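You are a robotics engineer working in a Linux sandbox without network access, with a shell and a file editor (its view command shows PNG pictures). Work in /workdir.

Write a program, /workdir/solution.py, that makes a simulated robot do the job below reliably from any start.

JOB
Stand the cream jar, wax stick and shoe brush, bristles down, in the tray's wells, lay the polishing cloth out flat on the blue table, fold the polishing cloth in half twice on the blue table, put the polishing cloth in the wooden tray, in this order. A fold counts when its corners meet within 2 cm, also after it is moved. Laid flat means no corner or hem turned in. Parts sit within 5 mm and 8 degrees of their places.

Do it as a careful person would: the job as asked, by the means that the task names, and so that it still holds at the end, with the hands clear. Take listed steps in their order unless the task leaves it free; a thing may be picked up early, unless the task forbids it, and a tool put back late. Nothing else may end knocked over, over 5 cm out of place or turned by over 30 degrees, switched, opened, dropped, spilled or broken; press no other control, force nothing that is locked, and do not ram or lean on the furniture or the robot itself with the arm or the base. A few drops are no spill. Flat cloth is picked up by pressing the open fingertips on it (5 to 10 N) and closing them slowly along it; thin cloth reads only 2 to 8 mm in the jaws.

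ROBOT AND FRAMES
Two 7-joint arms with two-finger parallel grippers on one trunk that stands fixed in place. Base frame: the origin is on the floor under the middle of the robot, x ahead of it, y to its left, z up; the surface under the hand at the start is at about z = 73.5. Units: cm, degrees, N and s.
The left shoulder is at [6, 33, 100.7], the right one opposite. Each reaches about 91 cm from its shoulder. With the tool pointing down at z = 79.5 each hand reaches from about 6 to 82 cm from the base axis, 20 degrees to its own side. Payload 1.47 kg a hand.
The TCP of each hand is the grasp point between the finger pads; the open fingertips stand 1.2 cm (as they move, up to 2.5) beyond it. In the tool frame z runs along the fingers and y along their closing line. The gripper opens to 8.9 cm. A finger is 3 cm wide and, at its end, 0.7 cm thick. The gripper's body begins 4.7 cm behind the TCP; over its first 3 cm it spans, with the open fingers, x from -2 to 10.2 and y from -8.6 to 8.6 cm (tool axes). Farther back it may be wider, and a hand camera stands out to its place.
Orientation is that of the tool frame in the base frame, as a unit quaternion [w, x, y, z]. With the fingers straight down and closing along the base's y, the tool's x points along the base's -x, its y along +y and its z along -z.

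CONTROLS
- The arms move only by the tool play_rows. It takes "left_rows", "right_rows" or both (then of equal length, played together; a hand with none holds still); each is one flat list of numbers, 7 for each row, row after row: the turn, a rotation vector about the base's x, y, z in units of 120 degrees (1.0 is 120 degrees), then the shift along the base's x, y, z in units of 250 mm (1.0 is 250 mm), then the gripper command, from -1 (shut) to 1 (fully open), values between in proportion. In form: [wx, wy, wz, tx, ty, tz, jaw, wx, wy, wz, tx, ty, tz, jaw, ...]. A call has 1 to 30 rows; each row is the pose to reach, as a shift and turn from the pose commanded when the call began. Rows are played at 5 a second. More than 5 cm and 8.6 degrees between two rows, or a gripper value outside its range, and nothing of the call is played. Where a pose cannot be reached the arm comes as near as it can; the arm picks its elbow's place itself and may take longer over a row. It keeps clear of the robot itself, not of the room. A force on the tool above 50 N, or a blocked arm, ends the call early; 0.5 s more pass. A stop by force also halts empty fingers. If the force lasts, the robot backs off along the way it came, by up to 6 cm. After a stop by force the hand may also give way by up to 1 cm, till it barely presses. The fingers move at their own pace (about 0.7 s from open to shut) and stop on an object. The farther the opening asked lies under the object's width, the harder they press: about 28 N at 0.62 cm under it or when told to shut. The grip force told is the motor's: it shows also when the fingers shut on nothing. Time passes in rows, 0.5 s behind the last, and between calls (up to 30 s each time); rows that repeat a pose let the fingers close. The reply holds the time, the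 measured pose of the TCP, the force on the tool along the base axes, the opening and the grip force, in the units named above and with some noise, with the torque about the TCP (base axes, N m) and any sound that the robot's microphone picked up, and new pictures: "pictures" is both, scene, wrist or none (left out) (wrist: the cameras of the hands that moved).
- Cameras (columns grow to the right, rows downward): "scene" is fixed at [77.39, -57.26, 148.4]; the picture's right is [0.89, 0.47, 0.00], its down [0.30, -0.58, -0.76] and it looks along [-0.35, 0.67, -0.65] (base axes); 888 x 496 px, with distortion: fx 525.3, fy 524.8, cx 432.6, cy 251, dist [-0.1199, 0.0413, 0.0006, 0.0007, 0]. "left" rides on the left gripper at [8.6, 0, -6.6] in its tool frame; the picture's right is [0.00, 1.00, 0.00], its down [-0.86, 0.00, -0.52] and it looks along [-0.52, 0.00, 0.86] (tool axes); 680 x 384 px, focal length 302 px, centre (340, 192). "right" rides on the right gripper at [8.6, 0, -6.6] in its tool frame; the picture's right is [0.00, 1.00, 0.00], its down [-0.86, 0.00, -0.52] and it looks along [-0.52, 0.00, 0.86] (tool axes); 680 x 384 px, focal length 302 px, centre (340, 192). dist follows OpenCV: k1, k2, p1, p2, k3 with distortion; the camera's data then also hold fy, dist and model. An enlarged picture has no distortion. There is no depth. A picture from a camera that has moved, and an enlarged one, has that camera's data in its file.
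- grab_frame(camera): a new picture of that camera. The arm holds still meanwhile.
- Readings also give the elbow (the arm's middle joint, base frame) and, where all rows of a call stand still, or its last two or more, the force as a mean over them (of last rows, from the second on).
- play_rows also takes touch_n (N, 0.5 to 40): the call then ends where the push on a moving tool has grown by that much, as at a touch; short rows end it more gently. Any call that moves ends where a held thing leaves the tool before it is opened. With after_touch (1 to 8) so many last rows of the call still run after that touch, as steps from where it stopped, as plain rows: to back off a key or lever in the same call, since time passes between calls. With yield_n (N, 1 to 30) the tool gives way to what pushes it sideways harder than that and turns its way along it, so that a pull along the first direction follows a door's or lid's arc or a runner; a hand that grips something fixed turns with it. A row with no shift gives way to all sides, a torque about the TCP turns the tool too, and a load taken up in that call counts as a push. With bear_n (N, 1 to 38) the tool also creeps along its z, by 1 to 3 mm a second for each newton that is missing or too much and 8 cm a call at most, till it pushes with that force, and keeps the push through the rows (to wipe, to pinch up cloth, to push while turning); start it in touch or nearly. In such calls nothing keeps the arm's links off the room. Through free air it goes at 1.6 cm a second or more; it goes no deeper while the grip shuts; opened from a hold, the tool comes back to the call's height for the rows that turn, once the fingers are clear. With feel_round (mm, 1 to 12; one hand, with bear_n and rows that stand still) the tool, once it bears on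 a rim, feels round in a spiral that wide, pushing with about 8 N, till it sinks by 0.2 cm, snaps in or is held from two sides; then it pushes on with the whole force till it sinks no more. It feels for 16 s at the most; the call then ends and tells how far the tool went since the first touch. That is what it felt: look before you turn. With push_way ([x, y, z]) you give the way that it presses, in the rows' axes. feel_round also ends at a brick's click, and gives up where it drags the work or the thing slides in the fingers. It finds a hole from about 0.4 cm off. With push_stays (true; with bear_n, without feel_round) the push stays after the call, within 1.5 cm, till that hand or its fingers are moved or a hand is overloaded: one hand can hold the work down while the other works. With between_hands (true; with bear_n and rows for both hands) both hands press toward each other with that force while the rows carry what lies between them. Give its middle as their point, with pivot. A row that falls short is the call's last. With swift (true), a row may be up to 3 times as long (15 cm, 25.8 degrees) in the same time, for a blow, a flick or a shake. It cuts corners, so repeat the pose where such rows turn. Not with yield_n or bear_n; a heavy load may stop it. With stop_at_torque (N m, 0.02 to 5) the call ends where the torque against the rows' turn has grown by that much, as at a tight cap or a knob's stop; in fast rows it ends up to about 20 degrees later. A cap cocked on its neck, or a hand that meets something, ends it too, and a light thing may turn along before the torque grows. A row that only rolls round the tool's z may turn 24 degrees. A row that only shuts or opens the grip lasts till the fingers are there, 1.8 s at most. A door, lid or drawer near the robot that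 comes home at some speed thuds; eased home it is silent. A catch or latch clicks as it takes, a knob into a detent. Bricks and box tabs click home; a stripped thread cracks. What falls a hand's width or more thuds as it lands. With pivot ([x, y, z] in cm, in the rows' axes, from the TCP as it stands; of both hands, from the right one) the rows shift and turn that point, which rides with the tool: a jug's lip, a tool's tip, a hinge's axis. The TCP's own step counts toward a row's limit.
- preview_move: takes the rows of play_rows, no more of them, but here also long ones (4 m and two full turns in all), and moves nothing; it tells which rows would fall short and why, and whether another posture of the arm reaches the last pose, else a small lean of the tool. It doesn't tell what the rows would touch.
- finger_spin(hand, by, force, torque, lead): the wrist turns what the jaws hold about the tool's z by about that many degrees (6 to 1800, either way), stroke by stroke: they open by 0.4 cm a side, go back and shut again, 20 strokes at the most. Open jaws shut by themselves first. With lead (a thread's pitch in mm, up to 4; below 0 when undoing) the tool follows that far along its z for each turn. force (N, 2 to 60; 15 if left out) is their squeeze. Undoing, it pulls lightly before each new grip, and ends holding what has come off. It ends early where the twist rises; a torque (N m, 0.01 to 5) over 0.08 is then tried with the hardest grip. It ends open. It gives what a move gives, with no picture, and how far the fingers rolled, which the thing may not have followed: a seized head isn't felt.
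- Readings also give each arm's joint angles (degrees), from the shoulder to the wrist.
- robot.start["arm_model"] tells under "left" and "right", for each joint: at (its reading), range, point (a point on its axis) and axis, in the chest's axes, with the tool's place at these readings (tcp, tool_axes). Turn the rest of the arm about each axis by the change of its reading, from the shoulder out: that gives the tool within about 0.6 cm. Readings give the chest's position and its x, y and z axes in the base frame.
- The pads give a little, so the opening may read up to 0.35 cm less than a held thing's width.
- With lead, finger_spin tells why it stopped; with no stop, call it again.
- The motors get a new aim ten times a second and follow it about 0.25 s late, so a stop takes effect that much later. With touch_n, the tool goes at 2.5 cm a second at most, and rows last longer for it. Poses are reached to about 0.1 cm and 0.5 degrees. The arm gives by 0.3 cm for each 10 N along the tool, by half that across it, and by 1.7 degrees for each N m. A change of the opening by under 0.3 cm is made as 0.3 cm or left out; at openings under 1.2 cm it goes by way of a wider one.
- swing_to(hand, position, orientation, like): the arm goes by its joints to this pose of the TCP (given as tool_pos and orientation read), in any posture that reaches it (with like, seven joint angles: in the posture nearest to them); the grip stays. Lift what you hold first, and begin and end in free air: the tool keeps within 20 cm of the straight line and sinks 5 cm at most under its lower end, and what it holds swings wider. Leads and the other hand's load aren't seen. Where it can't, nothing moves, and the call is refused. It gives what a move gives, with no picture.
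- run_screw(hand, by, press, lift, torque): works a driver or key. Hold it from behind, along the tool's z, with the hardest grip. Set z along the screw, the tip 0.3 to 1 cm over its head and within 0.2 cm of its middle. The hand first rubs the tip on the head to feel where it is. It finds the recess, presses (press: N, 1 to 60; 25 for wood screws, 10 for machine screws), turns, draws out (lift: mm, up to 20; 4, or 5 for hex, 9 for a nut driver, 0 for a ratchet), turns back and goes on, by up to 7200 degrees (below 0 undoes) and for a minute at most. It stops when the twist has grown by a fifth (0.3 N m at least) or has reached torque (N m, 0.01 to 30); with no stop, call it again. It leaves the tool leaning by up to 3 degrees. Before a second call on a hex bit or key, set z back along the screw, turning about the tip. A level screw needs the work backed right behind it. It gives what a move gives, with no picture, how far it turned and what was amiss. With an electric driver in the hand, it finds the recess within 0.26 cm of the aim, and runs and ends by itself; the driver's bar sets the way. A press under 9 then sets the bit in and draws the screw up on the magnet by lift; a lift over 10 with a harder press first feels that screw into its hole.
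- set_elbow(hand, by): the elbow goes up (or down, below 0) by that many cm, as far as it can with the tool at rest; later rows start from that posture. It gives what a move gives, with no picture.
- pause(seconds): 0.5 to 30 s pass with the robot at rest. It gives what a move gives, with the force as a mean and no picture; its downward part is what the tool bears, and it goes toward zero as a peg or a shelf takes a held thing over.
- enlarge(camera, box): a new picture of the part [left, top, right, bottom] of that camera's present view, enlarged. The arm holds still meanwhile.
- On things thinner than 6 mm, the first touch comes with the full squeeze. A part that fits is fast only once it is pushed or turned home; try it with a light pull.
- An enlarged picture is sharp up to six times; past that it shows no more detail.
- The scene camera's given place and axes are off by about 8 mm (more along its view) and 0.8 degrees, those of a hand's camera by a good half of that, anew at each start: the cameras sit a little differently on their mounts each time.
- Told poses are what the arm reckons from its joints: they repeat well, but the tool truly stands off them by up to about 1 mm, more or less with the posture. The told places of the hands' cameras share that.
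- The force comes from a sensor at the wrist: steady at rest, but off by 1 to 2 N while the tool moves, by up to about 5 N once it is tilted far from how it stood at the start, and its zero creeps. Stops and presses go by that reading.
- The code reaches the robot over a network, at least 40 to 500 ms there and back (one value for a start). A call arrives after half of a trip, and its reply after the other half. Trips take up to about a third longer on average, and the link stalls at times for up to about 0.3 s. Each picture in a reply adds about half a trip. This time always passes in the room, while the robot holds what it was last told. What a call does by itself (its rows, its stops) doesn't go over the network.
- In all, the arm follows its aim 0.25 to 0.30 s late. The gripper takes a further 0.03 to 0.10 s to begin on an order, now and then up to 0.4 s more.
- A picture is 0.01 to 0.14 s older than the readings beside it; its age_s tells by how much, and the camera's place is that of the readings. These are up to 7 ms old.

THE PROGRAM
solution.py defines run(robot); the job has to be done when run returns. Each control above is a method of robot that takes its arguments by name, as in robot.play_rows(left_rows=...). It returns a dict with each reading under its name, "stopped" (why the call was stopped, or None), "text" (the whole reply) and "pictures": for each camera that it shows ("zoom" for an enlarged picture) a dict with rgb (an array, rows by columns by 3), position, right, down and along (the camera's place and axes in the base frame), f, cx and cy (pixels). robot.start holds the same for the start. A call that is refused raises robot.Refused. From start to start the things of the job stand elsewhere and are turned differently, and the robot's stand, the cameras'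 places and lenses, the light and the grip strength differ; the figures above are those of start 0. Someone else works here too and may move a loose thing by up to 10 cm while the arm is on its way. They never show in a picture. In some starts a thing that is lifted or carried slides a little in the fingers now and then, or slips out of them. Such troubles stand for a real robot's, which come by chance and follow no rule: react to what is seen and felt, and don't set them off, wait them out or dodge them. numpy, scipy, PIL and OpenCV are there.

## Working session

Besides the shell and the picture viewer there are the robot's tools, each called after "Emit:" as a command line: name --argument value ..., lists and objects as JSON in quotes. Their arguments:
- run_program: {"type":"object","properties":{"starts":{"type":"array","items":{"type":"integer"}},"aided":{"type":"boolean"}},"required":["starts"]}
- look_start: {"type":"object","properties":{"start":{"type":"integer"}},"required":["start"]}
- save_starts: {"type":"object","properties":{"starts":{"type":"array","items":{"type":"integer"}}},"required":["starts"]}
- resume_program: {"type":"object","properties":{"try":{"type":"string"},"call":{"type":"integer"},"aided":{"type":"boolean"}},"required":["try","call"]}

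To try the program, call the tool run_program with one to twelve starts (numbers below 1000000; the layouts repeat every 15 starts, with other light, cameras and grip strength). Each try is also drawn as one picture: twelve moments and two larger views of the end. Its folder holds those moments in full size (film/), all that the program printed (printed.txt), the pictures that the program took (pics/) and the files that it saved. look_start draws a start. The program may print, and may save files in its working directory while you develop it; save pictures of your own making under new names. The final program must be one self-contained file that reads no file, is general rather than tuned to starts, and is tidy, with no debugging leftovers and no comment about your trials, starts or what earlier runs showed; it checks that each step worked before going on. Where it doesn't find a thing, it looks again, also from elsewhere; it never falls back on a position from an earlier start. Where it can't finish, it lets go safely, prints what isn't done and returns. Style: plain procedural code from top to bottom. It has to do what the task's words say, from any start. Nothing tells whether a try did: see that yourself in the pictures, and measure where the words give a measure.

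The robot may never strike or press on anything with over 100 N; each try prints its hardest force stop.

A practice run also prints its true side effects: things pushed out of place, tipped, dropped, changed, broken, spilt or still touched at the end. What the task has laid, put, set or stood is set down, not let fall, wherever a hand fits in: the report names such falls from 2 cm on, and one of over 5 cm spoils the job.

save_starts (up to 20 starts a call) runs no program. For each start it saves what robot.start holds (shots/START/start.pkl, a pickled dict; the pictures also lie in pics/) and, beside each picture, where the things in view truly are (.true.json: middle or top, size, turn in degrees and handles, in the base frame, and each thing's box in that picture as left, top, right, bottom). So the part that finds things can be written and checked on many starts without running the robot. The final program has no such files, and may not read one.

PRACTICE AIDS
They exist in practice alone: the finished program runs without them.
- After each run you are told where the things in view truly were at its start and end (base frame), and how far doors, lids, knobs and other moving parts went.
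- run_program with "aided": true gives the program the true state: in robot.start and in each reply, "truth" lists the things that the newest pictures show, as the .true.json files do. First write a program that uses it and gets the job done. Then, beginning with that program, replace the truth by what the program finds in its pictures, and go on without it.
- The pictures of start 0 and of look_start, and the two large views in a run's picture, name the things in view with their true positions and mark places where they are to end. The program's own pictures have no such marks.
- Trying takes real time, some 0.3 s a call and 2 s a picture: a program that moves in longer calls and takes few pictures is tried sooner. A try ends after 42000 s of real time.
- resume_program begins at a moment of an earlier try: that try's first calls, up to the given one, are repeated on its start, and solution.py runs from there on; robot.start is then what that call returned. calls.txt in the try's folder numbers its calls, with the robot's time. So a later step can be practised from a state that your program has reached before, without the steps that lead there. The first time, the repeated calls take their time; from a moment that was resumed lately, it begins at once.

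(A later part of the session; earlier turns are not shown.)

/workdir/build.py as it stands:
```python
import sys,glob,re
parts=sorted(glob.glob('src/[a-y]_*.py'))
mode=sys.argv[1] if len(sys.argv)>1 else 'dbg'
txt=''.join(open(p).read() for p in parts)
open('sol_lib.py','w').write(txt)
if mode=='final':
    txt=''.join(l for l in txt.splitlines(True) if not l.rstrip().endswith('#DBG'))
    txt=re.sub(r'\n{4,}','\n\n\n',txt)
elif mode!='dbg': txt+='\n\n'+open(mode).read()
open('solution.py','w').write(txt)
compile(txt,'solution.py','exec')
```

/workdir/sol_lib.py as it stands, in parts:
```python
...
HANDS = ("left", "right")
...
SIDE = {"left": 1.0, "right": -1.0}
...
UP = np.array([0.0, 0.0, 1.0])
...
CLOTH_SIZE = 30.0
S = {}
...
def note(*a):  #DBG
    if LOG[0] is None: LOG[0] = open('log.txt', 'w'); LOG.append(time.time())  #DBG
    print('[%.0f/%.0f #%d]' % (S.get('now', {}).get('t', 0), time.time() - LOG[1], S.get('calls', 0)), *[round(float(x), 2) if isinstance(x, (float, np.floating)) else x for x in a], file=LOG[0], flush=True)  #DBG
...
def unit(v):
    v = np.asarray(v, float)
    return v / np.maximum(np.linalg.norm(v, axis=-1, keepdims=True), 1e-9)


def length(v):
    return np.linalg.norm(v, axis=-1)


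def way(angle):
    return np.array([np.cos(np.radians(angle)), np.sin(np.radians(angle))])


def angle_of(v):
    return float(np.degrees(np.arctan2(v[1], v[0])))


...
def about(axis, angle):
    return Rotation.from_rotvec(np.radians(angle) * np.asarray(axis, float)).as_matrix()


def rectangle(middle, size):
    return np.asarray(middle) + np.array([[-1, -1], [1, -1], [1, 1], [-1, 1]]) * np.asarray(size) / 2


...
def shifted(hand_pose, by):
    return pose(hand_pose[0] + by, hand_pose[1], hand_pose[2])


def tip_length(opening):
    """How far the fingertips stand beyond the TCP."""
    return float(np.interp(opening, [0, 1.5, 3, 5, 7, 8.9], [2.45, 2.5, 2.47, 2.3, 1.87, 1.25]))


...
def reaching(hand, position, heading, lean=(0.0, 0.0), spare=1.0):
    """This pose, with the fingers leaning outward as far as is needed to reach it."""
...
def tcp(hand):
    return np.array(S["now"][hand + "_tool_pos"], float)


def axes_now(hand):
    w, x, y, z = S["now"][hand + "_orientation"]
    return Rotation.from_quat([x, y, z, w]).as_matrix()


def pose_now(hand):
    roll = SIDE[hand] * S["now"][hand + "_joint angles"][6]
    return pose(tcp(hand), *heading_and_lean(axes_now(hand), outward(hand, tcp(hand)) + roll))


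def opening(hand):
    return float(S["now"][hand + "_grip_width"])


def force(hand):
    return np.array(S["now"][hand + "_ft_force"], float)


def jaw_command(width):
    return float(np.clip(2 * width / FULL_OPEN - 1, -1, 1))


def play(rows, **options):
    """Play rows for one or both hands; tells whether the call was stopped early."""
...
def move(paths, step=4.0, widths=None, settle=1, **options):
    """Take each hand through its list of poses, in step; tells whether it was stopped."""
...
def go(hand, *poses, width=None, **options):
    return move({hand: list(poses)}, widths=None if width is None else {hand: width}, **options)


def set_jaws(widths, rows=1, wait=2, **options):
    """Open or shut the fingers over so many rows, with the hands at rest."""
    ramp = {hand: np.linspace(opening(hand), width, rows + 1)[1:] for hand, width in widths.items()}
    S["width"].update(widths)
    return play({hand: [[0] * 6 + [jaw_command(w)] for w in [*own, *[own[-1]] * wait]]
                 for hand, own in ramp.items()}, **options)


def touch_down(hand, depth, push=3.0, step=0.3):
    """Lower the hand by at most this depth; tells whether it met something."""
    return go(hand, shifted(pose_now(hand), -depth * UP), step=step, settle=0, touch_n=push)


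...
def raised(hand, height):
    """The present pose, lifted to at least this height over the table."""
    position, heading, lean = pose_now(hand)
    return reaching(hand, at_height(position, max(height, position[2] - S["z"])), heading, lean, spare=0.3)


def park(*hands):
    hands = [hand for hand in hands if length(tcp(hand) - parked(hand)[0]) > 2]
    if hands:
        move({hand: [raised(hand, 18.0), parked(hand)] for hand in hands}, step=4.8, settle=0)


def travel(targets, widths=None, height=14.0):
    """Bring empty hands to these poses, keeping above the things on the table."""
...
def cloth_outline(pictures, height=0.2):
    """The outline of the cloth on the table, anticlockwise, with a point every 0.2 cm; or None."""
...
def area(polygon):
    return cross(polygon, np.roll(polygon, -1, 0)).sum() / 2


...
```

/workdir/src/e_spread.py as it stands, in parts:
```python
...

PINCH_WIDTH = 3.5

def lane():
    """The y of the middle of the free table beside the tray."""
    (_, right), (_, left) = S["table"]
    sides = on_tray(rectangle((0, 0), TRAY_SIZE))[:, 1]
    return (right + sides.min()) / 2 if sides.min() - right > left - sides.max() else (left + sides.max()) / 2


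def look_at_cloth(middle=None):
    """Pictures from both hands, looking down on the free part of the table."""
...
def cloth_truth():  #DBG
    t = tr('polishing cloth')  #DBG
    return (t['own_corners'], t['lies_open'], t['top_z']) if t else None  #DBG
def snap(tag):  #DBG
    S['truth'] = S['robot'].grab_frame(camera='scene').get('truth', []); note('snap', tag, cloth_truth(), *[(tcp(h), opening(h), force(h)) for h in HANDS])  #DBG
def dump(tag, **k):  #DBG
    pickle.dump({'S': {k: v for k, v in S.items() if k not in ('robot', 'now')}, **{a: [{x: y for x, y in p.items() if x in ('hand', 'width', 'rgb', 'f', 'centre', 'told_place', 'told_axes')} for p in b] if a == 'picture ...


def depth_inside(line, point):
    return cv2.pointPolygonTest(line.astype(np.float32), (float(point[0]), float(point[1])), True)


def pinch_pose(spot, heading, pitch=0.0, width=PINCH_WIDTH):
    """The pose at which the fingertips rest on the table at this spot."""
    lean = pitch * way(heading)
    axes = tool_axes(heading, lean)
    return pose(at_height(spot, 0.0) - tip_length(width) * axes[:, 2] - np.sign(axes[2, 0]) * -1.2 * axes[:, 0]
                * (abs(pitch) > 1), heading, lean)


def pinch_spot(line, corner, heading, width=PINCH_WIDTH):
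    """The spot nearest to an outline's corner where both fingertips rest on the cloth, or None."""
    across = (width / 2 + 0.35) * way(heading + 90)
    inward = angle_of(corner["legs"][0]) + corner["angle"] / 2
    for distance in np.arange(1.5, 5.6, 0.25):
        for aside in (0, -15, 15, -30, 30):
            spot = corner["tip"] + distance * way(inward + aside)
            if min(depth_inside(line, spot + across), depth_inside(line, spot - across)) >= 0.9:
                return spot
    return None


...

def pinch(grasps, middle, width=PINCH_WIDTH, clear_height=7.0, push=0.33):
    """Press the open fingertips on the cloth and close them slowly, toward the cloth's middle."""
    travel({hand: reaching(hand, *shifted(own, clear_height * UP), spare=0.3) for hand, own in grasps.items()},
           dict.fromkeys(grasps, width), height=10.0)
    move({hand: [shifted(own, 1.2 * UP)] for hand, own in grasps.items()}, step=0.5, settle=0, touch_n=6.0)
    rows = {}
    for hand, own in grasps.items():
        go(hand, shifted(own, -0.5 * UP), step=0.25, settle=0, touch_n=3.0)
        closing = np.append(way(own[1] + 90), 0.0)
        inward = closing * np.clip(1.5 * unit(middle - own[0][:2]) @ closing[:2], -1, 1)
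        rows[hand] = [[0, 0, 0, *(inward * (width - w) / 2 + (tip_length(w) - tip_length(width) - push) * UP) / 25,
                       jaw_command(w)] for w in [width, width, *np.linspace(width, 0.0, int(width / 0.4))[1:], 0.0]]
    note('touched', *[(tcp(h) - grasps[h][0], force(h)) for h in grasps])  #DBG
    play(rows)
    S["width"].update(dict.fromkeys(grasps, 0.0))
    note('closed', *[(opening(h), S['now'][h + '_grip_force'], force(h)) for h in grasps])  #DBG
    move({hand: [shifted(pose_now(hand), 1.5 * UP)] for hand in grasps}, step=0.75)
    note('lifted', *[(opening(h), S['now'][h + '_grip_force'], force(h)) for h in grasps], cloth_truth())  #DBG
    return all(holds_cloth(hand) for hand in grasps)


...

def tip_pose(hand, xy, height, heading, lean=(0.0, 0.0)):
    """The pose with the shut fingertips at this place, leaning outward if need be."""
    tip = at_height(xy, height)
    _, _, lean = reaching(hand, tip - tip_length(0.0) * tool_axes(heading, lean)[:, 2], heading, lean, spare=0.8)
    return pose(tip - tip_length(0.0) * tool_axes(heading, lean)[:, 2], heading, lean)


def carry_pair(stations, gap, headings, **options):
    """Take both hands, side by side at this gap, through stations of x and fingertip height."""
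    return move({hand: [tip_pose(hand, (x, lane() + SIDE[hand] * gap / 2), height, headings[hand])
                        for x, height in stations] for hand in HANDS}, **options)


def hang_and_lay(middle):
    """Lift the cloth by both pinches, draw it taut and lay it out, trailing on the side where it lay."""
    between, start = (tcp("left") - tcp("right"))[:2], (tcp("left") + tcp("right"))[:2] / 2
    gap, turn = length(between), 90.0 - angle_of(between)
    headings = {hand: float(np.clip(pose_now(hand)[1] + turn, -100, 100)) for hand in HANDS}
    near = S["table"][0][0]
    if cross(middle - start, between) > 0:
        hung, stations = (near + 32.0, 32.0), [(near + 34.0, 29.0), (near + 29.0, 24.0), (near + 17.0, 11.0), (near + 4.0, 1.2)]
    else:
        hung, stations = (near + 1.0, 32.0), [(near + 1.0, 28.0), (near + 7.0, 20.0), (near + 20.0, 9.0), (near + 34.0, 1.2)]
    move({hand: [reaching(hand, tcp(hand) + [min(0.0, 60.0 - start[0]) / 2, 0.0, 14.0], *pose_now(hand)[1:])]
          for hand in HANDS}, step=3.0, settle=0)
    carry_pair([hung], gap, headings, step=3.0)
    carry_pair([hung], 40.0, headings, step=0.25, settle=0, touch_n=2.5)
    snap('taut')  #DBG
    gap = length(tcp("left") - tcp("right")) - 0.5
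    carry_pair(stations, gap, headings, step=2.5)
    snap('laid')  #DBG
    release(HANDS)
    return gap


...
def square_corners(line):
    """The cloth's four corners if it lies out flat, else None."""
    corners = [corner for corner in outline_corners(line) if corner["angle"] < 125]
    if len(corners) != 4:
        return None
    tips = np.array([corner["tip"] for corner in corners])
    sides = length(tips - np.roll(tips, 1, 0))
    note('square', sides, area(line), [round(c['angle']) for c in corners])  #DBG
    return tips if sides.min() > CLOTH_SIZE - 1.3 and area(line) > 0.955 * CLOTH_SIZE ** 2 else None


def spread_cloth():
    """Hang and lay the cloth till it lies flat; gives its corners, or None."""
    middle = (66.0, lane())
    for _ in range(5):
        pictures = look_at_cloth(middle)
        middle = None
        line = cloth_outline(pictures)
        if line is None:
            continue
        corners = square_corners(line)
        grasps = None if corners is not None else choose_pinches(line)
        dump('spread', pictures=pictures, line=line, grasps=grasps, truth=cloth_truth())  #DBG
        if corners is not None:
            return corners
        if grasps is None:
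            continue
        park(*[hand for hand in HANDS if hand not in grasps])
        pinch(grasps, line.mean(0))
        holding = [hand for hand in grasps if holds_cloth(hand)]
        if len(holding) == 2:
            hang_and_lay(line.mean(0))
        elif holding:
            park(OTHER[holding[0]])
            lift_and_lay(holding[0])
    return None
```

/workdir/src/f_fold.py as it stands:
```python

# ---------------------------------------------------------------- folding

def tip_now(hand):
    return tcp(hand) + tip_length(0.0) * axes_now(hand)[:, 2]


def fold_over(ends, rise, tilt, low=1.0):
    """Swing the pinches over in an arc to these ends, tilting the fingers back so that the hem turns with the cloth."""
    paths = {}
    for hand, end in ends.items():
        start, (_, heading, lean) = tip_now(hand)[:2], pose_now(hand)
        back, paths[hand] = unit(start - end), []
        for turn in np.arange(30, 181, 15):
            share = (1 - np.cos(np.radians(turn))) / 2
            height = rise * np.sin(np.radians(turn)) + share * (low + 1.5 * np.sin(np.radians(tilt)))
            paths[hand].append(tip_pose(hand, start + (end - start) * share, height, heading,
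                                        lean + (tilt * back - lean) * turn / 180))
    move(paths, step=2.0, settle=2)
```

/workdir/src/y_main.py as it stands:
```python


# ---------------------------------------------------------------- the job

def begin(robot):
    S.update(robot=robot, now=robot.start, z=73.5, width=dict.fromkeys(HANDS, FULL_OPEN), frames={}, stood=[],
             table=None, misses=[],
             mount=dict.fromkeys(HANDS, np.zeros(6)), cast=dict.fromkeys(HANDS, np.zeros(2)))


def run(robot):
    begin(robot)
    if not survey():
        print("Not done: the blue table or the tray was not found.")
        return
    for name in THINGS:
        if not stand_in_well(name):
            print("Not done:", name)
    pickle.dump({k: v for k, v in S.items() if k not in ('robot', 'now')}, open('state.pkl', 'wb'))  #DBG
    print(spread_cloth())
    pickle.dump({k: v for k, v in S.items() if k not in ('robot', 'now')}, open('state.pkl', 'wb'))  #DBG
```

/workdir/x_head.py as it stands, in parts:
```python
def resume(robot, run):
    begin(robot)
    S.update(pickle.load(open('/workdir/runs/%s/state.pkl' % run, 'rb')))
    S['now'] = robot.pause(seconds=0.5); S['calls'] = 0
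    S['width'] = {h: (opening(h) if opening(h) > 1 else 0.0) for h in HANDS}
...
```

View /workdir/tmp/a.png

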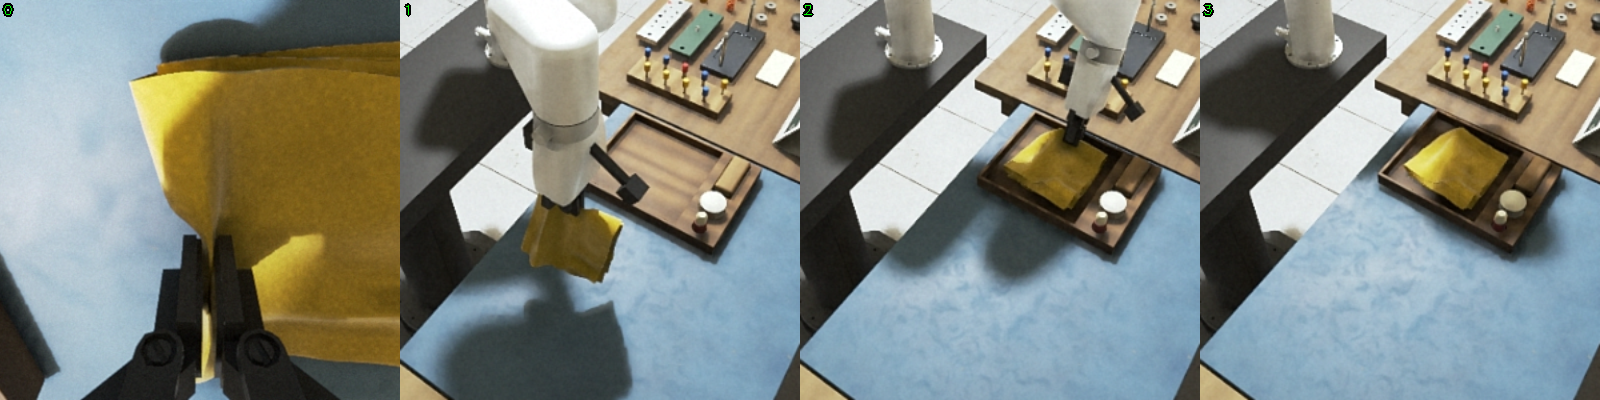

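```bash
cd /workdir && python3 - <<'E'
s=open('src/e_spread.py').read()
s=s.replace("PINCH_WIDTH = 3.5","PINCH_WIDTH = 4.0")
s=s.replace('''    across = (width / 2 + 0.35) * way(heading + 90)
''','''    tips = rectangle((0, 0), (1.8, width + 1.2)) @ about(UP, heading)[:2, :2].T
''').replace("for distance in np.arange(1.5, 5.6, 0.25):","for distance in np.arange(1.5, 6.6, 0.25):").replace(
"if min(depth_inside(line, spot + across), depth_inside(line, spot - across)) >= 0.9:","if min(depth_inside(line, spot + tip) for tip in tips) >= 0.6:")
a=s.index('def pinch(grasps'); b=s.index('def tip_pose')
s=s[:a]+'''def rub(widths, slides, push):
    """Open or shut the pressed fingertips slowly, the hands sliding along by so much per cm of opening."""
    rows = {}
    for hand, slide in slides.items():
        start = opening(hand)
        rows[hand] = [[0, 0, 0, *(np.append(slide, 0.0) * (start - w) / 2
                                  + (tip_length(w) - tip_length(start) - push) * UP) / 25, jaw_command(w)]
                      for w in [widths[0], *widths, widths[-1], widths[-1]]]
    S["width"].update(dict.fromkeys(slides, widths[-1]))
    play(rows)


def pinch(grasps, middle, width=PINCH_WIDTH, push=0.33):
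    """Press the open fingertips on the cloth and close them; the finger nearer the cloth's middle stays put."""
    travel({hand: reaching(hand, *shifted(own, 7.0 * UP), spare=0.3) for hand, own in grasps.items()},
           dict.fromkeys(grasps, width), height=10.0)
    move({hand: [shifted(own, 1.2 * UP)] for hand, own in grasps.items()}, step=0.5, settle=0, touch_n=6.0)
    slides = {}
    for hand, own in grasps.items():
        go(hand, shifted(own, -0.5 * UP), step=0.25, settle=0, touch_n=3.0)
        S["inner"][hand] = np.clip(1.5 * unit(middle - own[0][:2]) @ way(own[1] + 90), -1, 1)
        slides[hand] = S["inner"][hand] * way(own[1] + 90)
    note('touched', *[(tcp(h) - grasps[h][0], force(h)) for h in grasps])  #DBG
    rub(np.linspace(width, 0.0, int(width / 0.45)), slides, push)
    note('closed', *[(opening(h), S['now'][h + '_grip_force'], force(h)) for h in grasps])  #DBG
    move({hand: [shifted(pose_now(hand), 1.5 * UP)] for hand in grasps}, step=0.75)
    note('lifted', *[(opening(h), S['now'][h + '_grip_force'], force(h)) for h in grasps], cloth_truth())  #DBG
    return all(holds_cloth(hand) for hand in grasps)


def holds_cloth(hand):
    return opening(hand) > 0.08


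def release(hands):
    """Set the pinched cloth down and rub the pinched ridge flat with the opening fingertips."""
    for hand in hands:
        touch_down(hand, tcp(hand)[2] - S["z"] - tip_length(0.0) + 0.2, push=2.5, step=0.25)
    rub([0.0, *np.linspace(1.0, PINCH_WIDTH + 1.0, 8)],
        {hand: S["inner"][hand] * way(pose_now(hand)[1] + 90) for hand in hands}, 0.15)
    note('released', *[force(h) for h in hands])  #DBG
    move({hand: [raised(hand, 8.0)] for hand in hands}, step=2.0, settle=0)


'''+s[b:]
s=s.replace("    snap('taut')  #DBG\n","    note('taut', length(tcp('left') - tcp('right')), opening('left'), opening('right'))  #DBG\n").replace("    snap('laid')  #DBG\n","")
s=s.replace("for _ in range(5):\n        pictures = look_at_cloth","for _ in range(8):\n        pictures = look_at_cloth")
s=s.replace("sides.min() > CLOTH_SIZE - 1.3 and area(line) > 0.955 * CLOTH_SIZE ** 2","sides.min() > CLOTH_SIZE - 1.8 and area(line) > 0.94 * CLOTH_SIZE ** 2")
open('src/e_spread.py','w').write(s)
s=open('src/y_main.py').read()
s=s.replace("misses=[],","misses=[], inner={},")
s=s.replace('''    print(spread_cloth())
''','''    corners = spread_cloth()
    if corners is not None:
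        fold_across(corners)
        line = look('fold1')
        fold_along(line)
        look('fold2')
''')
open('src/y_main.py','w').write(s)
open('src/f_fold.py','w').write('''

# ---------------------------------------------------------------- folding

def tip_now(hand):
    return tcp(hand) + tip_length(0.0) * axes_now(hand)[:, 2]
def look(tag):  #DBG
    P = look_at_cloth(); line = cloth_outline(P); dump(tag, pictures=P, line=line, truth=cloth_truth())  #DBG
    c = np.array(cloth_truth()[0]); note(tag, area(line), 'DIST', [round(float(length(c[i] - c[j])), 1) for i, j in ((0, 1), (1, 2), (2, 3), (3, 0), (0, 2), (1, 3))])  #DBG
    return line  #DBG


def ordered(corners, first):
    """The corners of an outline, beginning with the one that lies farthest along this way."""
    return np.roll(corners, -np.argmax(corners @ first), 0)


def drop_crease(hands, back):
    set_jaws(dict.fromkeys(hands, 2.5), wait=1)
    move({hand: [shifted(pose_now(hand), np.append(4.0 * np.asarray(back), 1.0)),
                 shifted(pose_now(hand), np.append(5.0 * np.asarray(back), 7.0))] for hand in hands}, step=1.0, settle=0)


def fold_across(corners):
    """Pinch both ends of the middle line, lift, and lay both halves down together."""
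    near_right, far_right, far_left, near_left = ordered(corners, (-1, -1))
    ends = {"left": (near_left + far_left) / 2, "right": (near_right + far_right) / 2}
    along = unit(ends["left"] - ends["right"])
    grasps = {hand: pinch_pose(ends[hand] - SIDE[hand] * 2.0 * along, angle_of(SIDE[hand] * along)) for hand in HANDS}
    if not pinch(grasps, corners.mean(0)):
        return False
    gap, x, near = length(tcp("left") - tcp("right")), corners.mean(0)[0], S["table"][0][0]
    move({hand: [shifted(pose_now(hand), 6.0 * UP)] for hand in HANDS}, step=2.0, settle=0)
    carry_pair([(x + 3.0, 17.0), (near + 27.5, 17.0)], gap, {hand: SIDE[hand] * 90.0 for hand in HANDS}, step=2.0, settle=2)
    move({hand: [tip_pose(hand, (near + x, lane() + SIDE[hand] * gap / 2), height, SIDE[hand] * 90.0, (tilt, 0.0))
                 for x, height, tilt in ((25.5, 13.0, 10), (19.5, 8.0, 25), (11.5, 2.5, 40), (8.5, 1.2, 40))]
          for hand in HANDS}, step=1.5)
    drop_crease(HANDS, (-1.0, 0.0))
    return True


def fold_along(line):
    """Pinch the middle of the strip, lift, and lay both halves down together."""
    box = ordered(cv2.boxPoints(cv2.minAreaRect(line.astype(np.float32))).astype(float), (-1, -1))
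    middle, heading = box.mean(0), angle_of(box[1] - box[0])
    park("left")
    if not pinch({"right": pinch_pose(middle, heading, width=5.0)}, middle, width=5.0):
        return False
    x, y = middle[0], lane()
    go("right", shifted(pose_now("right"), 6.0 * UP), tip_pose("right", (x, y + 3.0), 17.0, 0.0),
       tip_pose("right", (x, y + 12.0), 17.0, 0.0), step=2.0, settle=2)
    go("right", *[tip_pose("right", (x, y + along), height, 0.0, (0.0, tilt))
                  for along, height, tilt in ((10.0, 13.0, 10), (4.0, 8.0, 25), (-4.0, 2.5, 45), (-7.0, 1.4, 45))], step=1.5)
    snap('fold2 held')  #DBG
    drop_crease(["right"], (0.0, -1.0))
    return True
''')
E
sed -i '/^def look(tag)/,$d' x_head.py; sed -i "s/S\['calls'\] = 0/S['calls'] = 0; S['inner'] = {}/" x_head.py; cat x_head.py; python3 build.py
```

```text
def resume(robot, run):
    begin(robot)
    S.update(pickle.load(open('/workdir/runs/%s/state.pkl' % run, 'rb')))
    S['now'] = robot.pause(seconds=0.5); S['calls'] = 0; S['inner'] = {}
    S['width'] = {h: (opening(h) if opening(h) > 1 else 0.0) for h in HANDS}
```

Emit:
run_program --starts '[3,0,8,1,5,7]' --aided true

```text
start 3: the program ran to its end; ended at 466 s after 211 calls; force stops 0; side effects: none; picture: runs/016_start3/film.png
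truly, at the start (base frame, cm): shoe brush middle [75.7, -3.3, 75.2], turned -40.0 degrees; cream jar middle [71.9, -20.2, 75.5], turned 167.0 degrees; wax stick middle [52.4, -11.0, 76.4], turned 103.0 degrees; polishing cloth middle [67.2, -18.1, 75.4], its own corners [[65.7, -7.0, 73.6], [68.6, -16.3, 73.6], [76.6, -29.5, 74.0], [58.5, -17.2, 73.7]], 29% lying open; blue table top [59.0, -9.5, 73.5], turned 0.0 degrees; wooden tray top [48.5, 10.0, 74.1], turned -90.0 degrees; wooden tray middle [52.0, 10.0, 74.8], turned -90.0 degrees; small punch middle [39.8, 30.0, 76.5], turned -90.0 degrees; small punch middle [35.4, 30.0, 76.5], turned -90.0 degrees; small punch middle [44.2, 30.0, 76.5], turned -90.0 degrees; medium punch middle [48.6, 30.0, 76.5], turned -90.0 degrees; medium punch middle [37.6, 34.0, 76.5], turned -90.0 degrees; medium punch middle [33.2, 34.0, 76.5], turned -90.0 degrees; large punch middle [42.0, 34.0, 76.5], turned -90.0 degrees; medium punch middle [46.4, 34.0, 76.5], turned -90.0 degrees; punch rack middle [42.0, 32.0, 74.6], turned -90.0 degrees
truly, at the end (base frame, cm): shoe brush middle [61.8, 14.5, 75.8], turned -90.0 degrees; cream jar middle [61.8, 6.9, 76.1], turned -119.0 degrees; wax stick middle [61.8, 2.0, 77.0], turned 14.0 degrees; polishing cloth middle [59.8, -21.6, 73.9], its own corners [[65.9, -13.5, 74.4], [46.2, -10.0, 75.6], [47.1, -37.0, 73.6], [74.4, -29.5, 73.6]], 75% lying open; blue table top [59.0, -9.5, 73.5], turned 0.0 degrees; wooden tray top [48.5, 10.0, 74.1], turned -90.0 degrees; first strap end middle [62.2, -48.3, 82.2], turned to 125.0 degrees (shut 0.0, open 125.0); ninth strap end middle [58.6, -48.8, 82.3], turned to 125.0 degrees (shut 0.0, open 125.0); moulded upper middle [61.2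, -52.1, 78.1], turned 0.0 degrees; toe rest middle [60.3, -52.0, 75.3], turned 0.0 degrees; wooden tray middle [52.0, 9.9, 74.8], turned -90.0 degrees; filled outsole middle [78.0, -56.0, 74.2], turned -90.0 degrees
truly, parts that move: first strap end turns from 0 (shut) to 125 (open) degrees: 125 at the start, 125 to 125 on the way, 125 at the end; ninth strap end turns from 0 (shut) to 125 (open) degrees: 125 at the start, 125 to 125 on the way, 125 at the end; second strap end turns from 0 (shut) to 125 (open) degrees: 125 at the start, 125 to 125 on the way, 125 at the end; eighth strap end turns from 0 (shut) to 125 (open) degrees: 125 at the start, 125 to 125 on the way, 125 at the end; third strap end turns from 0 (shut) to 125 (open) degrees: 125 at the start, 125 to 125 on the way, 125 at the end; seventh strap end turns from 0 (shut) to 125 (open) degrees: 125 at the start, 125 to 125 on the way, 125 at the end; sixth strap end turns from 0 (shut) to 125 (open) degrees: 125 at the start, 125 to 125 on the way, 125 at the end; fifth strap end turns from 0 (shut) to 125 (open) degrees: 125 at the start, 125 to 125 on the way, 125 at the end

start 0: the program ran to its end; ended at 463 s after 209 calls; force stops 0; side effects: none; picture: runs/016_start0/film.png
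truly, at the start (base frame, cm): shoe brush middle [71.0, 24.0, 75.2], turned -90.0 degrees; cream jar middle [75.2, 15.1, 75.5], turned -47.0 degrees; wax stick middle [76.1, 22.1, 76.4], turned -179.0 degrees; polishing cloth middle [77.2, -7.7, 75.4], its own corners [[71.5, 2.2, 73.6], [76.1, -6.4, 73.6], [88.1, -13.0, 70.6], [70.2, -8.4, 73.8]], 25% lying open; blue table top [59.0, 0.5, 73.5], turned 0.0 degrees; wooden tray top [48.5, 20.0, 74.1], turned -90.0 degrees; guide plate middle [29.0, 59.5, 75.3], turned -90.0 degrees; top plate middle [37.2, 59.5, 75.8], turned -90.0 degrees; rib rest middle [29.0, 59.5, 74.1], turned -90.0 degrees; die base middle [46.5, 59.5, 78.6], turned -90.0 degrees; medium punch middle [33.2, 44.0, 76.5], turned -90.0 degrees; medium punch middle [37.6, 44.0, 76.5], turned -90.0 degrees; large punch middle [42.0, 44.0, 76.5], turned -90.0 degrees; small punch middle [35.4, 40.0, 76.5], turned -90.0 degrees; medium punch middle [46.4, 44.0, 76.5], turned -90.0 degrees; small punch middle [39.8, 40.0, 76.5], turned -90.0 degrees
truly, at the end (base frame, cm): shoe brush middle [61.9, 24.8, 75.8], turned -90.0 degrees; cream jar middle [61.8, 16.8, 76.1], turned -137.0 degrees; wax stick middle [61.8, 12.1, 77.0], turned 97.0 degrees; polishing cloth middle [57.7, -12.0, 73.8], its own corners [[73.4, 1.2, 73.7], [48.5, -1.9, 73.6], [42.5, -26.2, 73.6], [71.1, -26.0, 73.8]], 94% lying open; blue table top [59.0, 0.5, 73.5], turned 0.0 degrees; wooden tray top [48.5, 20.0, 74.1], turned -90.0 degrees; moulded upper middle [61.2, -42.1, 78.1], turned 0.0 degrees; toe rest middle [60.3, -42.0, 75.3], turned 0.0 degrees; filled outsole middle [78.0, -46.0, 74.2], turned -90.0 degrees; wooden tray middle [52.0, 20.0, 74.8], turned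 -90.0 degrees
truly, parts that move: eighth strap end turns from 0 (shut) to 125 (open) degrees: 125 at the start, 125 to 125 on the way, 125 at the end; seventh strap end turns from 0 (shut) to 125 (open) degrees: 125 at the start, 125 to 125 on the way, 125 at the end; sixth strap end turns from 0 (shut) to 125 (open) degrees: 125 at the start, 125 to 125 on the way, 125 at the end; ninth strap end turns from 0 (shut) to 125 (open) degrees: 125 at the start, 125 to 125 on the way, 125 at the end; first strap end turns from 0 (shut) to 125 (open) degrees: 125 at the start, 125 to 125 on the way, 125 at the end; second strap end turns from 0 (shut) to 125 (open) degrees: 125 at the start, 125 to 125 on the way, 125 at the end; third strap end turns from 0 (shut) to 125 (open) degrees: 125 at the start, 125 to 125 on the way, 125 at the end; fourth strap end turns from 0 (shut) to 125 (open) degrees: 125 at the start, 125 to 125 on the way, 125 at the end

start 8: the program ran to its end; ended at 503 s after 220 calls; force stops 0; side effects: none; picture: runs/016_start8/film.png
truly, at the start (base frame, cm): shoe brush middle [74.1, 33.0, 75.2], turned 0.0 degrees; cream jar middle [76.7, 25.4, 75.5], turned 70.0 degrees; wax stick middle [67.9, -3.2, 76.4], turned -76.0 degrees; polishing cloth middle [75.5, -14.8, 75.8], its own corners [[79.1, -4.2, 73.8], [73.7, -15.1, 73.6], [82.7, -23.8, 74.2], [74.1, -9.1, 75.7]], 17% lying open; blue table top [59.0, 0.5, 73.5], turned 0.0 degrees; wooden tray top [48.5, 20.0, 74.1], turned -90.0 degrees; top plate middle [37.2, 59.5, 75.8], turned -90.0 degrees; guide plate middle [29.0, 59.5, 75.3], turned -90.0 degrees; rib rest middle [29.0, 59.5, 74.1], turned -90.0 degrees; die base middle [46.5, 59.5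, 78.6], turned -90.0 degrees; medium punch middle [33.2, 44.0, 76.5], turned -90.0 degrees; medium punch middle [37.6, 44.0, 76.5], turned -90.0 degrees; large punch middle [42.0, 44.0, 76.5], turned -90.0 degrees; small punch middle [35.4, 40.0, 76.5], turned -90.0 degrees; medium punch middle [46.4, 44.0, 76.5], turned -90.0 degrees; small punch middle [39.8, 40.0, 76.5], turned -90.0 degrees
truly, at the end (base frame, cm): shoe brush middle [61.8, 24.8, 75.8], turned 90.0 degrees; cream jar middle [61.8, 16.9, 76.1], turned 54.0 degrees; wax stick middle [61.8, 12.1, 77.0], turned -166.0 degrees; polishing cloth middle [61.2, -12.1, 74.1], its own corners [[50.2, 3.9, 73.7], [68.2, 0.3, 75.0], [64.2, -20.4, 74.3], [50.9, -24.9, 73.9]], 63% lying open; blue table top [59.0, 0.5, 73.5], turned 0.0 degrees; wooden tray top [48.5, 20.0, 74.1], turned -90.0 degrees; second strap end middle [64.5, -38.3, 82.2], turned to 125.0 degrees (shut 0.0, open 125.0); first strap end middle [62.2, -38.3, 82.2], turned to 125.0 degrees (shut 0.0, open 125.0); ninth strap end middle [58.6, -38.8, 82.3], turned to 125.0 degrees (shut 0.0, open 125.0); moulded upper middle [61.2, -42.1, 78.1], turned 0.0 degrees; toe rest middle [60.3, -42.0, 75.3], turned 0.0 degrees; wooden tray middle [52.0, 20.0, 74.8], turned -90.0 degrees; filled outsole middle [78.0, -46.0, 74.2], turned -90.0 degrees
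truly, parts that move: ninth strap end turns from 0 (shut) to 125 (open) degrees: 125 at the start, 125 to 125 on the way, 125 at the end; first strap end turns from 0 (shut) to 125 (open) degrees: 125 at the start, 125 to 125 on the way, 125 at the end; second strap end turns from 0 (shut) to 125 (open) degrees: 125 at the start, 125 to 125 on the way, 125 at the end; eighth strap end turns from 0 (shut) to 125 (open) degrees: 125 at the start, 125 to 125 on the way, 125 at the end; third strap end turns from 0 (shut) to 125 (open) degrees: 125 at the start, 125 to 125 on the way, 125 at the end; fourth strap end turns from 0 (shut) to 125 (open) degrees: 125 at the start, 125 to 125 on the way, 125 at the end; fifth strap end turns from 0 (shut) to 125 (open) degrees: 125 at the start, 125 to 125 on the way, 125 at the end; seventh strap end turns from 0 (shut) to 125 (open) degrees: 125 at the start, 125 to 125 on the way, 125 at the end

start 1: the program ran to its end; ended at 459 s after 223 calls; force stops 0; side effects: none; picture: runs/016_start1/film.png
truly, at the start (base frame, cm): shoe brush middle [75.9, 37.6, 75.2], turned 32.0 degrees; cream jar middle [76.0, 16.3, 75.5], turned 49.0 degrees; wax stick middle [66.1, -6.2, 76.4], turned -87.0 degrees; polishing cloth middle [73.0, -2.6, 75.9], its own corners [[70.3, 7.6, 73.6], [71.5, -3.2, 73.6], [82.5, -8.7, 75.2], [67.8, -1.5, 73.6]], 18% lying open; blue table top [59.0, 5.5, 73.5], turned 0.0 degrees; wooden tray top [48.5, 25.0, 74.1], turned -90.0 degrees; guide plate middle [29.0, 64.5, 75.3], turned -90.0 degrees; top plate middle [37.2, 64.5, 75.8], turned -90.0 degrees; medium punch middle [33.2, 49.0, 76.5], turned -90.0 degrees; medium punch middle [37.6, 49.0, 76.5], turned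 -90.0 degrees; eighth strap end middle [58.6, -40.2, 82.3], turned to 125.0 degrees (shut 0.0, open 125.0); small punch middle [35.4, 45.0, 76.5], turned -90.0 degrees; large punch middle [42.0, 49.0, 76.5], turned -90.0 degrees; small punch middle [39.8, 45.0, 76.5], turned -90.0 degrees; die base middle [46.5, 64.5, 78.6], turned -90.0 degrees; moulded upper middle [61.2, -37.1, 78.1], turned 0.0 degrees
truly, at the end (base frame, cm): shoe brush middle [61.7, 29.4, 75.9], turned 91.0 degrees; cream jar middle [61.8, 22.0, 76.1], turned -41.0 degrees; wax stick middle [74.0, -12.9, 74.6], turned -98.0 degrees; polishing cloth middle [50.0, -5.5, 73.7], its own corners [[34.3, -18.7, 73.7], [61.9, -20.2, 74.7], [65.7, 7.9, 73.9], [37.8, 10.1, 73.9]], 96% lying open; blue table top [59.0, 5.5, 73.5], turned 0.0 degrees; wooden tray top [48.5, 25.0, 74.1], turned -90.0 degrees; wooden tray middle [52.0, 25.0, 74.8], turned -90.0 degrees; moulded upper middle [61.2, -37.1, 78.1], turned 0.0 degrees; eighth strap end middle [58.6, -40.2, 82.3], turned to 125.0 degrees (shut 0.0, open 125.0); toe rest middle [60.3, -37.0, 75.3], turned 0.0 degrees; seventh strap end middle [62.9, -40.6, 82.2], turned to 125.0 degrees (shut 0.0, open 125.0); sixth strap end middle [65.4, -40.2, 82.2], turned to 125.0 degrees (shut 0.0, open 125.0); small punch middle [39.8, 45.0, 76.5], turned -90.0 degrees; fifth strap end middle [67.5, -38.8, 82.2], turned to 125.0 degrees (shut 0.0, open 125.0); small punch middle [35.4, 45.0, 76.5], turned -90.0 degrees; small punch middle [44.2, 45.0, 76.5], turned -90.0 degrees
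truly, parts that move: eighth strap end turns from 0 (shut) to 125 (open) degrees: 125 at the start, 125 to 125 on the way, 125 at the end; seventh strap end turns from 0 (shut) to 125 (open) degrees: 125 at the start, 125 to 125 on the way, 125 at the end; sixth strap end turns from 0 (shut) to 125 (open) degrees: 125 at the start, 125 to 125 on the way, 125 at the end; fifth strap end turns from 0 (shut) to 125 (open) degrees: 125 at the start, 125 to 125 on the way, 125 at the end; ninth strap end turns from 0 (shut) to 125 (open) degrees: 125 at the start, 125 to 125 on the way, 125 at the end; first strap end turns from 0 (shut) to 125 (open) degrees: 125 at the start, 125 to 125 on the way, 125 at the end; second strap end turns from 0 (shut) to 125 (open) degrees: 125 at the start, 125 to 125 on the way, 125 at the end; third strap end turns from 0 (shut) to 125 (open) degrees: 125 at the start, 125 to 125 on the way, 125 at the end
Not done: wax stick

start 5: the program ran to its end; ended at 448 s after 214 calls; force stops 0; side effects: none; picture: runs/016_start5/film.png
truly, at the start (base frame, cm): shoe brush middle [73.2, 22.4, 75.2], turned 158.0 degrees; cream jar middle [67.4, 2.7, 75.5], turned -8.0 degrees; wax stick middle [73.4, 12.5, 76.4], turned -149.0 degrees; polishing cloth middle [78.1, -8.3, 75.5], its own corners [[72.6, 1.1, 73.6], [76.4, -8.7, 73.6], [87.0, -17.2, 69.8], [72.0, -7.4, 73.6]], 24% lying open; blue table top [59.0, 0.5, 73.5], turned 0.0 degrees; wooden tray top [48.5, 20.0, 74.1], turned -90.0 degrees; ninth strap end middle [58.6, -38.8, 82.3], turned to 125.0 degrees (shut 0.0, open 125.0); small punch middle [39.8, 40.0, 76.5], turned -90.0 degrees; small punch middle [44.2, 40.0, 76.5], turned -90.0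 degrees; small punch middle [35.4, 40.0, 76.5], turned -90.0 degrees; first strap end middle [62.2, -38.3, 82.2], turned to 125.0 degrees (shut 0.0, open 125.0); medium punch middle [48.6, 40.0, 76.5], turned -90.0 degrees; wooden tray middle [52.0, 20.0, 74.8], turned -90.0 degrees; medium punch middle [37.6, 44.0, 76.5], turned -90.0 degrees; large punch middle [42.0, 44.0, 76.5], turned -90.0 degrees; medium punch middle [46.4, 44.0, 76.5], turned -90.0 degrees
truly, at the end (base frame, cm): shoe brush middle [61.9, 24.6, 75.8], turned 90.0 degrees; cream jar middle [61.8, 17.0, 76.1], turned -98.0 degrees; wax stick middle [61.9, 12.3, 77.0], turned 122.0 degrees; polishing cloth middle [56.3, -11.0, 73.7], its own corners [[70.4, -26.1, 73.6], [41.4, -24.9, 73.6], [42.1, 4.0, 73.8], [71.1, 3.2, 73.6]], 98% lying open; blue table top [59.0, 0.5, 73.5], turned 0.0 degrees; wooden tray top [48.5, 20.0, 74.1], turned -90.0 degrees; moulded upper middle [61.2, -42.1, 78.1], turned 0.0 degrees; toe rest middle [60.3, -42.0, 75.3], turned 0.0 degrees; wooden tray middle [52.0, 20.0, 74.8], turned -90.0 degrees; filled outsole middle [78.0, -46.0, 74.2], turned -90.0 degrees; leaflet middle [93.9, -57.0, 86.8], turned -90.0 degrees; medium punch middle [48.6, 40.0, 76.5], turned -90.0 degrees
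truly, parts that move: ninth strap end turns from 0 (shut) to 125 (open) degrees: 125 at the start, 125 to 125 on the way, 125 at the end; first strap end turns from 0 (shut) to 125 (open) degrees: 125 at the start, 125 to 125 on the way, 125 at the end; eighth strap end turns from 0 (shut) to 125 (open) degrees: 125 at the start, 125 to 125 on the way, 125 at the end; third strap end turns from 0 (shut) to 125 (open) degrees: 125 at the start, 125 to 125 on the way, 125 at the end; fourth strap end turns from 0 (shut) to 125 (open) degrees: 125 at the start, 125 to 125 on the way, 125 at the end; fifth strap end turns from 0 (shut) to 125 (open) degrees: 125 at the start, 125 to 125 on the way, 125 at the end; seventh strap end turns from 0 (shut) to 125 (open) degrees: 125 at the start, 125 to 125 on the way, 125 at the end; sixth strap end turns from 0 (shut) to 125 (open) degrees: 125 at the start, 125 to 125 on the way, 125 at the end

start 7: the program ran to its end; ended at 366 s after 175 calls; force stops 0; side effects: none; picture: runs/016_start7/film.png
truly, at the start (base frame, cm): shoe brush middle [73.6, 15.7, 75.2], turned 111.0 degrees; cream jar middle [70.8, 6.2, 75.5], turned 71.0 degrees; wax stick middle [68.9, 25.0, 76.4], turned 7.0 degrees; polishing cloth middle [68.4, -8.8, 75.2], its own corners [[69.4, 3.1, 74.0], [70.0, -6.5, 73.6], [77.3, -18.2, 74.8], [60.7, -5.8, 73.6]], 27% lying open; blue table top [59.0, 0.5, 73.5], turned 0.0 degrees; wooden tray top [48.5, 20.0, 74.1], turned -90.0 degrees; ninth strap end middle [58.6, -38.8, 82.3], turned to 125.0 degrees (shut 0.0, open 125.0); first strap end middle [62.2, -38.3, 82.2], turned to 125.0 degrees (shut 0.0, open 125.0); eighth strap end middle [58.6, -45.2, 82.3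], turned to 125.0 degrees (shut 0.0, open 125.0); small punch middle [39.8, 40.0, 76.5], turned -90.0 degrees; small punch middle [44.2, 40.0, 76.5], turned -90.0 degrees; small punch middle [35.4, 40.0, 76.5], turned -90.0 degrees; medium punch middle [48.6, 40.0, 76.5], turned -90.0 degrees; moulded upper middle [61.2, -42.1, 78.1], turned 0.0 degrees; wooden tray middle [52.0, 20.0, 74.8], turned -90.0 degrees; seventh strap end middle [62.9, -45.6, 82.2], turned to 125.0 degrees (shut 0.0, open 125.0)
truly, at the end (base frame, cm): shoe brush middle [61.8, 24.7, 75.8], turned -90.0 degrees; cream jar middle [61.7, 16.8, 76.1], turned -16.0 degrees; wax stick middle [61.8, 12.0, 77.0], turned -83.0 degrees; polishing cloth middle [49.5, -11.7, 74.0], its own corners [[57.3, -7.7, 73.7], [56.3, -3.2, 73.7], [56.0, -2.8, 73.6], [55.8, -6.1, 73.6]], 29% lying open; blue table top [59.0, 0.5, 73.5], turned 0.0 degrees; wooden tray top [48.5, 19.9, 74.1], turned -90.0 degrees; ninth strap end middle [58.6, -38.8, 82.3], turned to 125.0 degrees (shut 0.0, open 125.0); first strap end middle [62.2, -38.3, 82.2], turned to 125.0 degrees (shut 0.0, open 125.0); second strap end middle [64.5, -38.3, 82.2], turned to 125.0 degrees (shut 0.0, open 125.0); eighth strap end middle [58.6, -45.2, 82.3], turned to 125.0 degrees (shut 0.0, open 125.0); third strap end middle [67.0, -38.7, 82.2], turned to 125.0 degrees (shut 0.0, open 125.0); seventh strap end middle [62.9, -45.6, 82.2], turned to 125.0 degrees (shut 0.0, open 125.0); moulded upper middle [61.2, -42.1, 78.1], turned 0.0 degrees; fourth strap end middle [68.9, -41.2, 82.2], turned to 125.0 degrees (shut 0.0, open 125.0); wooden tray middle [52.0, 19.9, 74.8], turned -90.0 degrees; sixth strap end middle [65.4, -45.2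, 82.2], turned to 125.0 degrees (shut 0.0, open 125.0)
truly, parts that move: ninth strap end turns from 0 (shut) to 125 (open) degrees: 125 at the start, 125 to 125 on the way, 125 at the end; first strap end turns from 0 (shut) to 125 (open) degrees: 125 at the start, 125 to 125 on the way, 125 at the end; eighth strap end turns from 0 (shut) to 125 (open) degrees: 125 at the start, 125 to 125 on the way, 125 at the end; seventh strap end turns from 0 (shut) to 125 (open) degrees: 125 at the start, 125 to 125 on the way, 125 at the end; fifth strap end turns from 0 (shut) to 125 (open) degrees: 125 at the start, 125 to 125 on the way, 125 at the end; sixth strap end turns from 0 (shut) to 125 (open) degrees: 125 at the start, 125 to 125 on the way, 125 at the end; second strap end turns from 0 (shut) to 125 (open) degrees: 125 at the start, 125 to 125 on the way, 125 at the end; third strap end turns from 0 (shut) to 125 (open) degrees: 125 at the start, 125 to 125 on the way, 125 at the end
```

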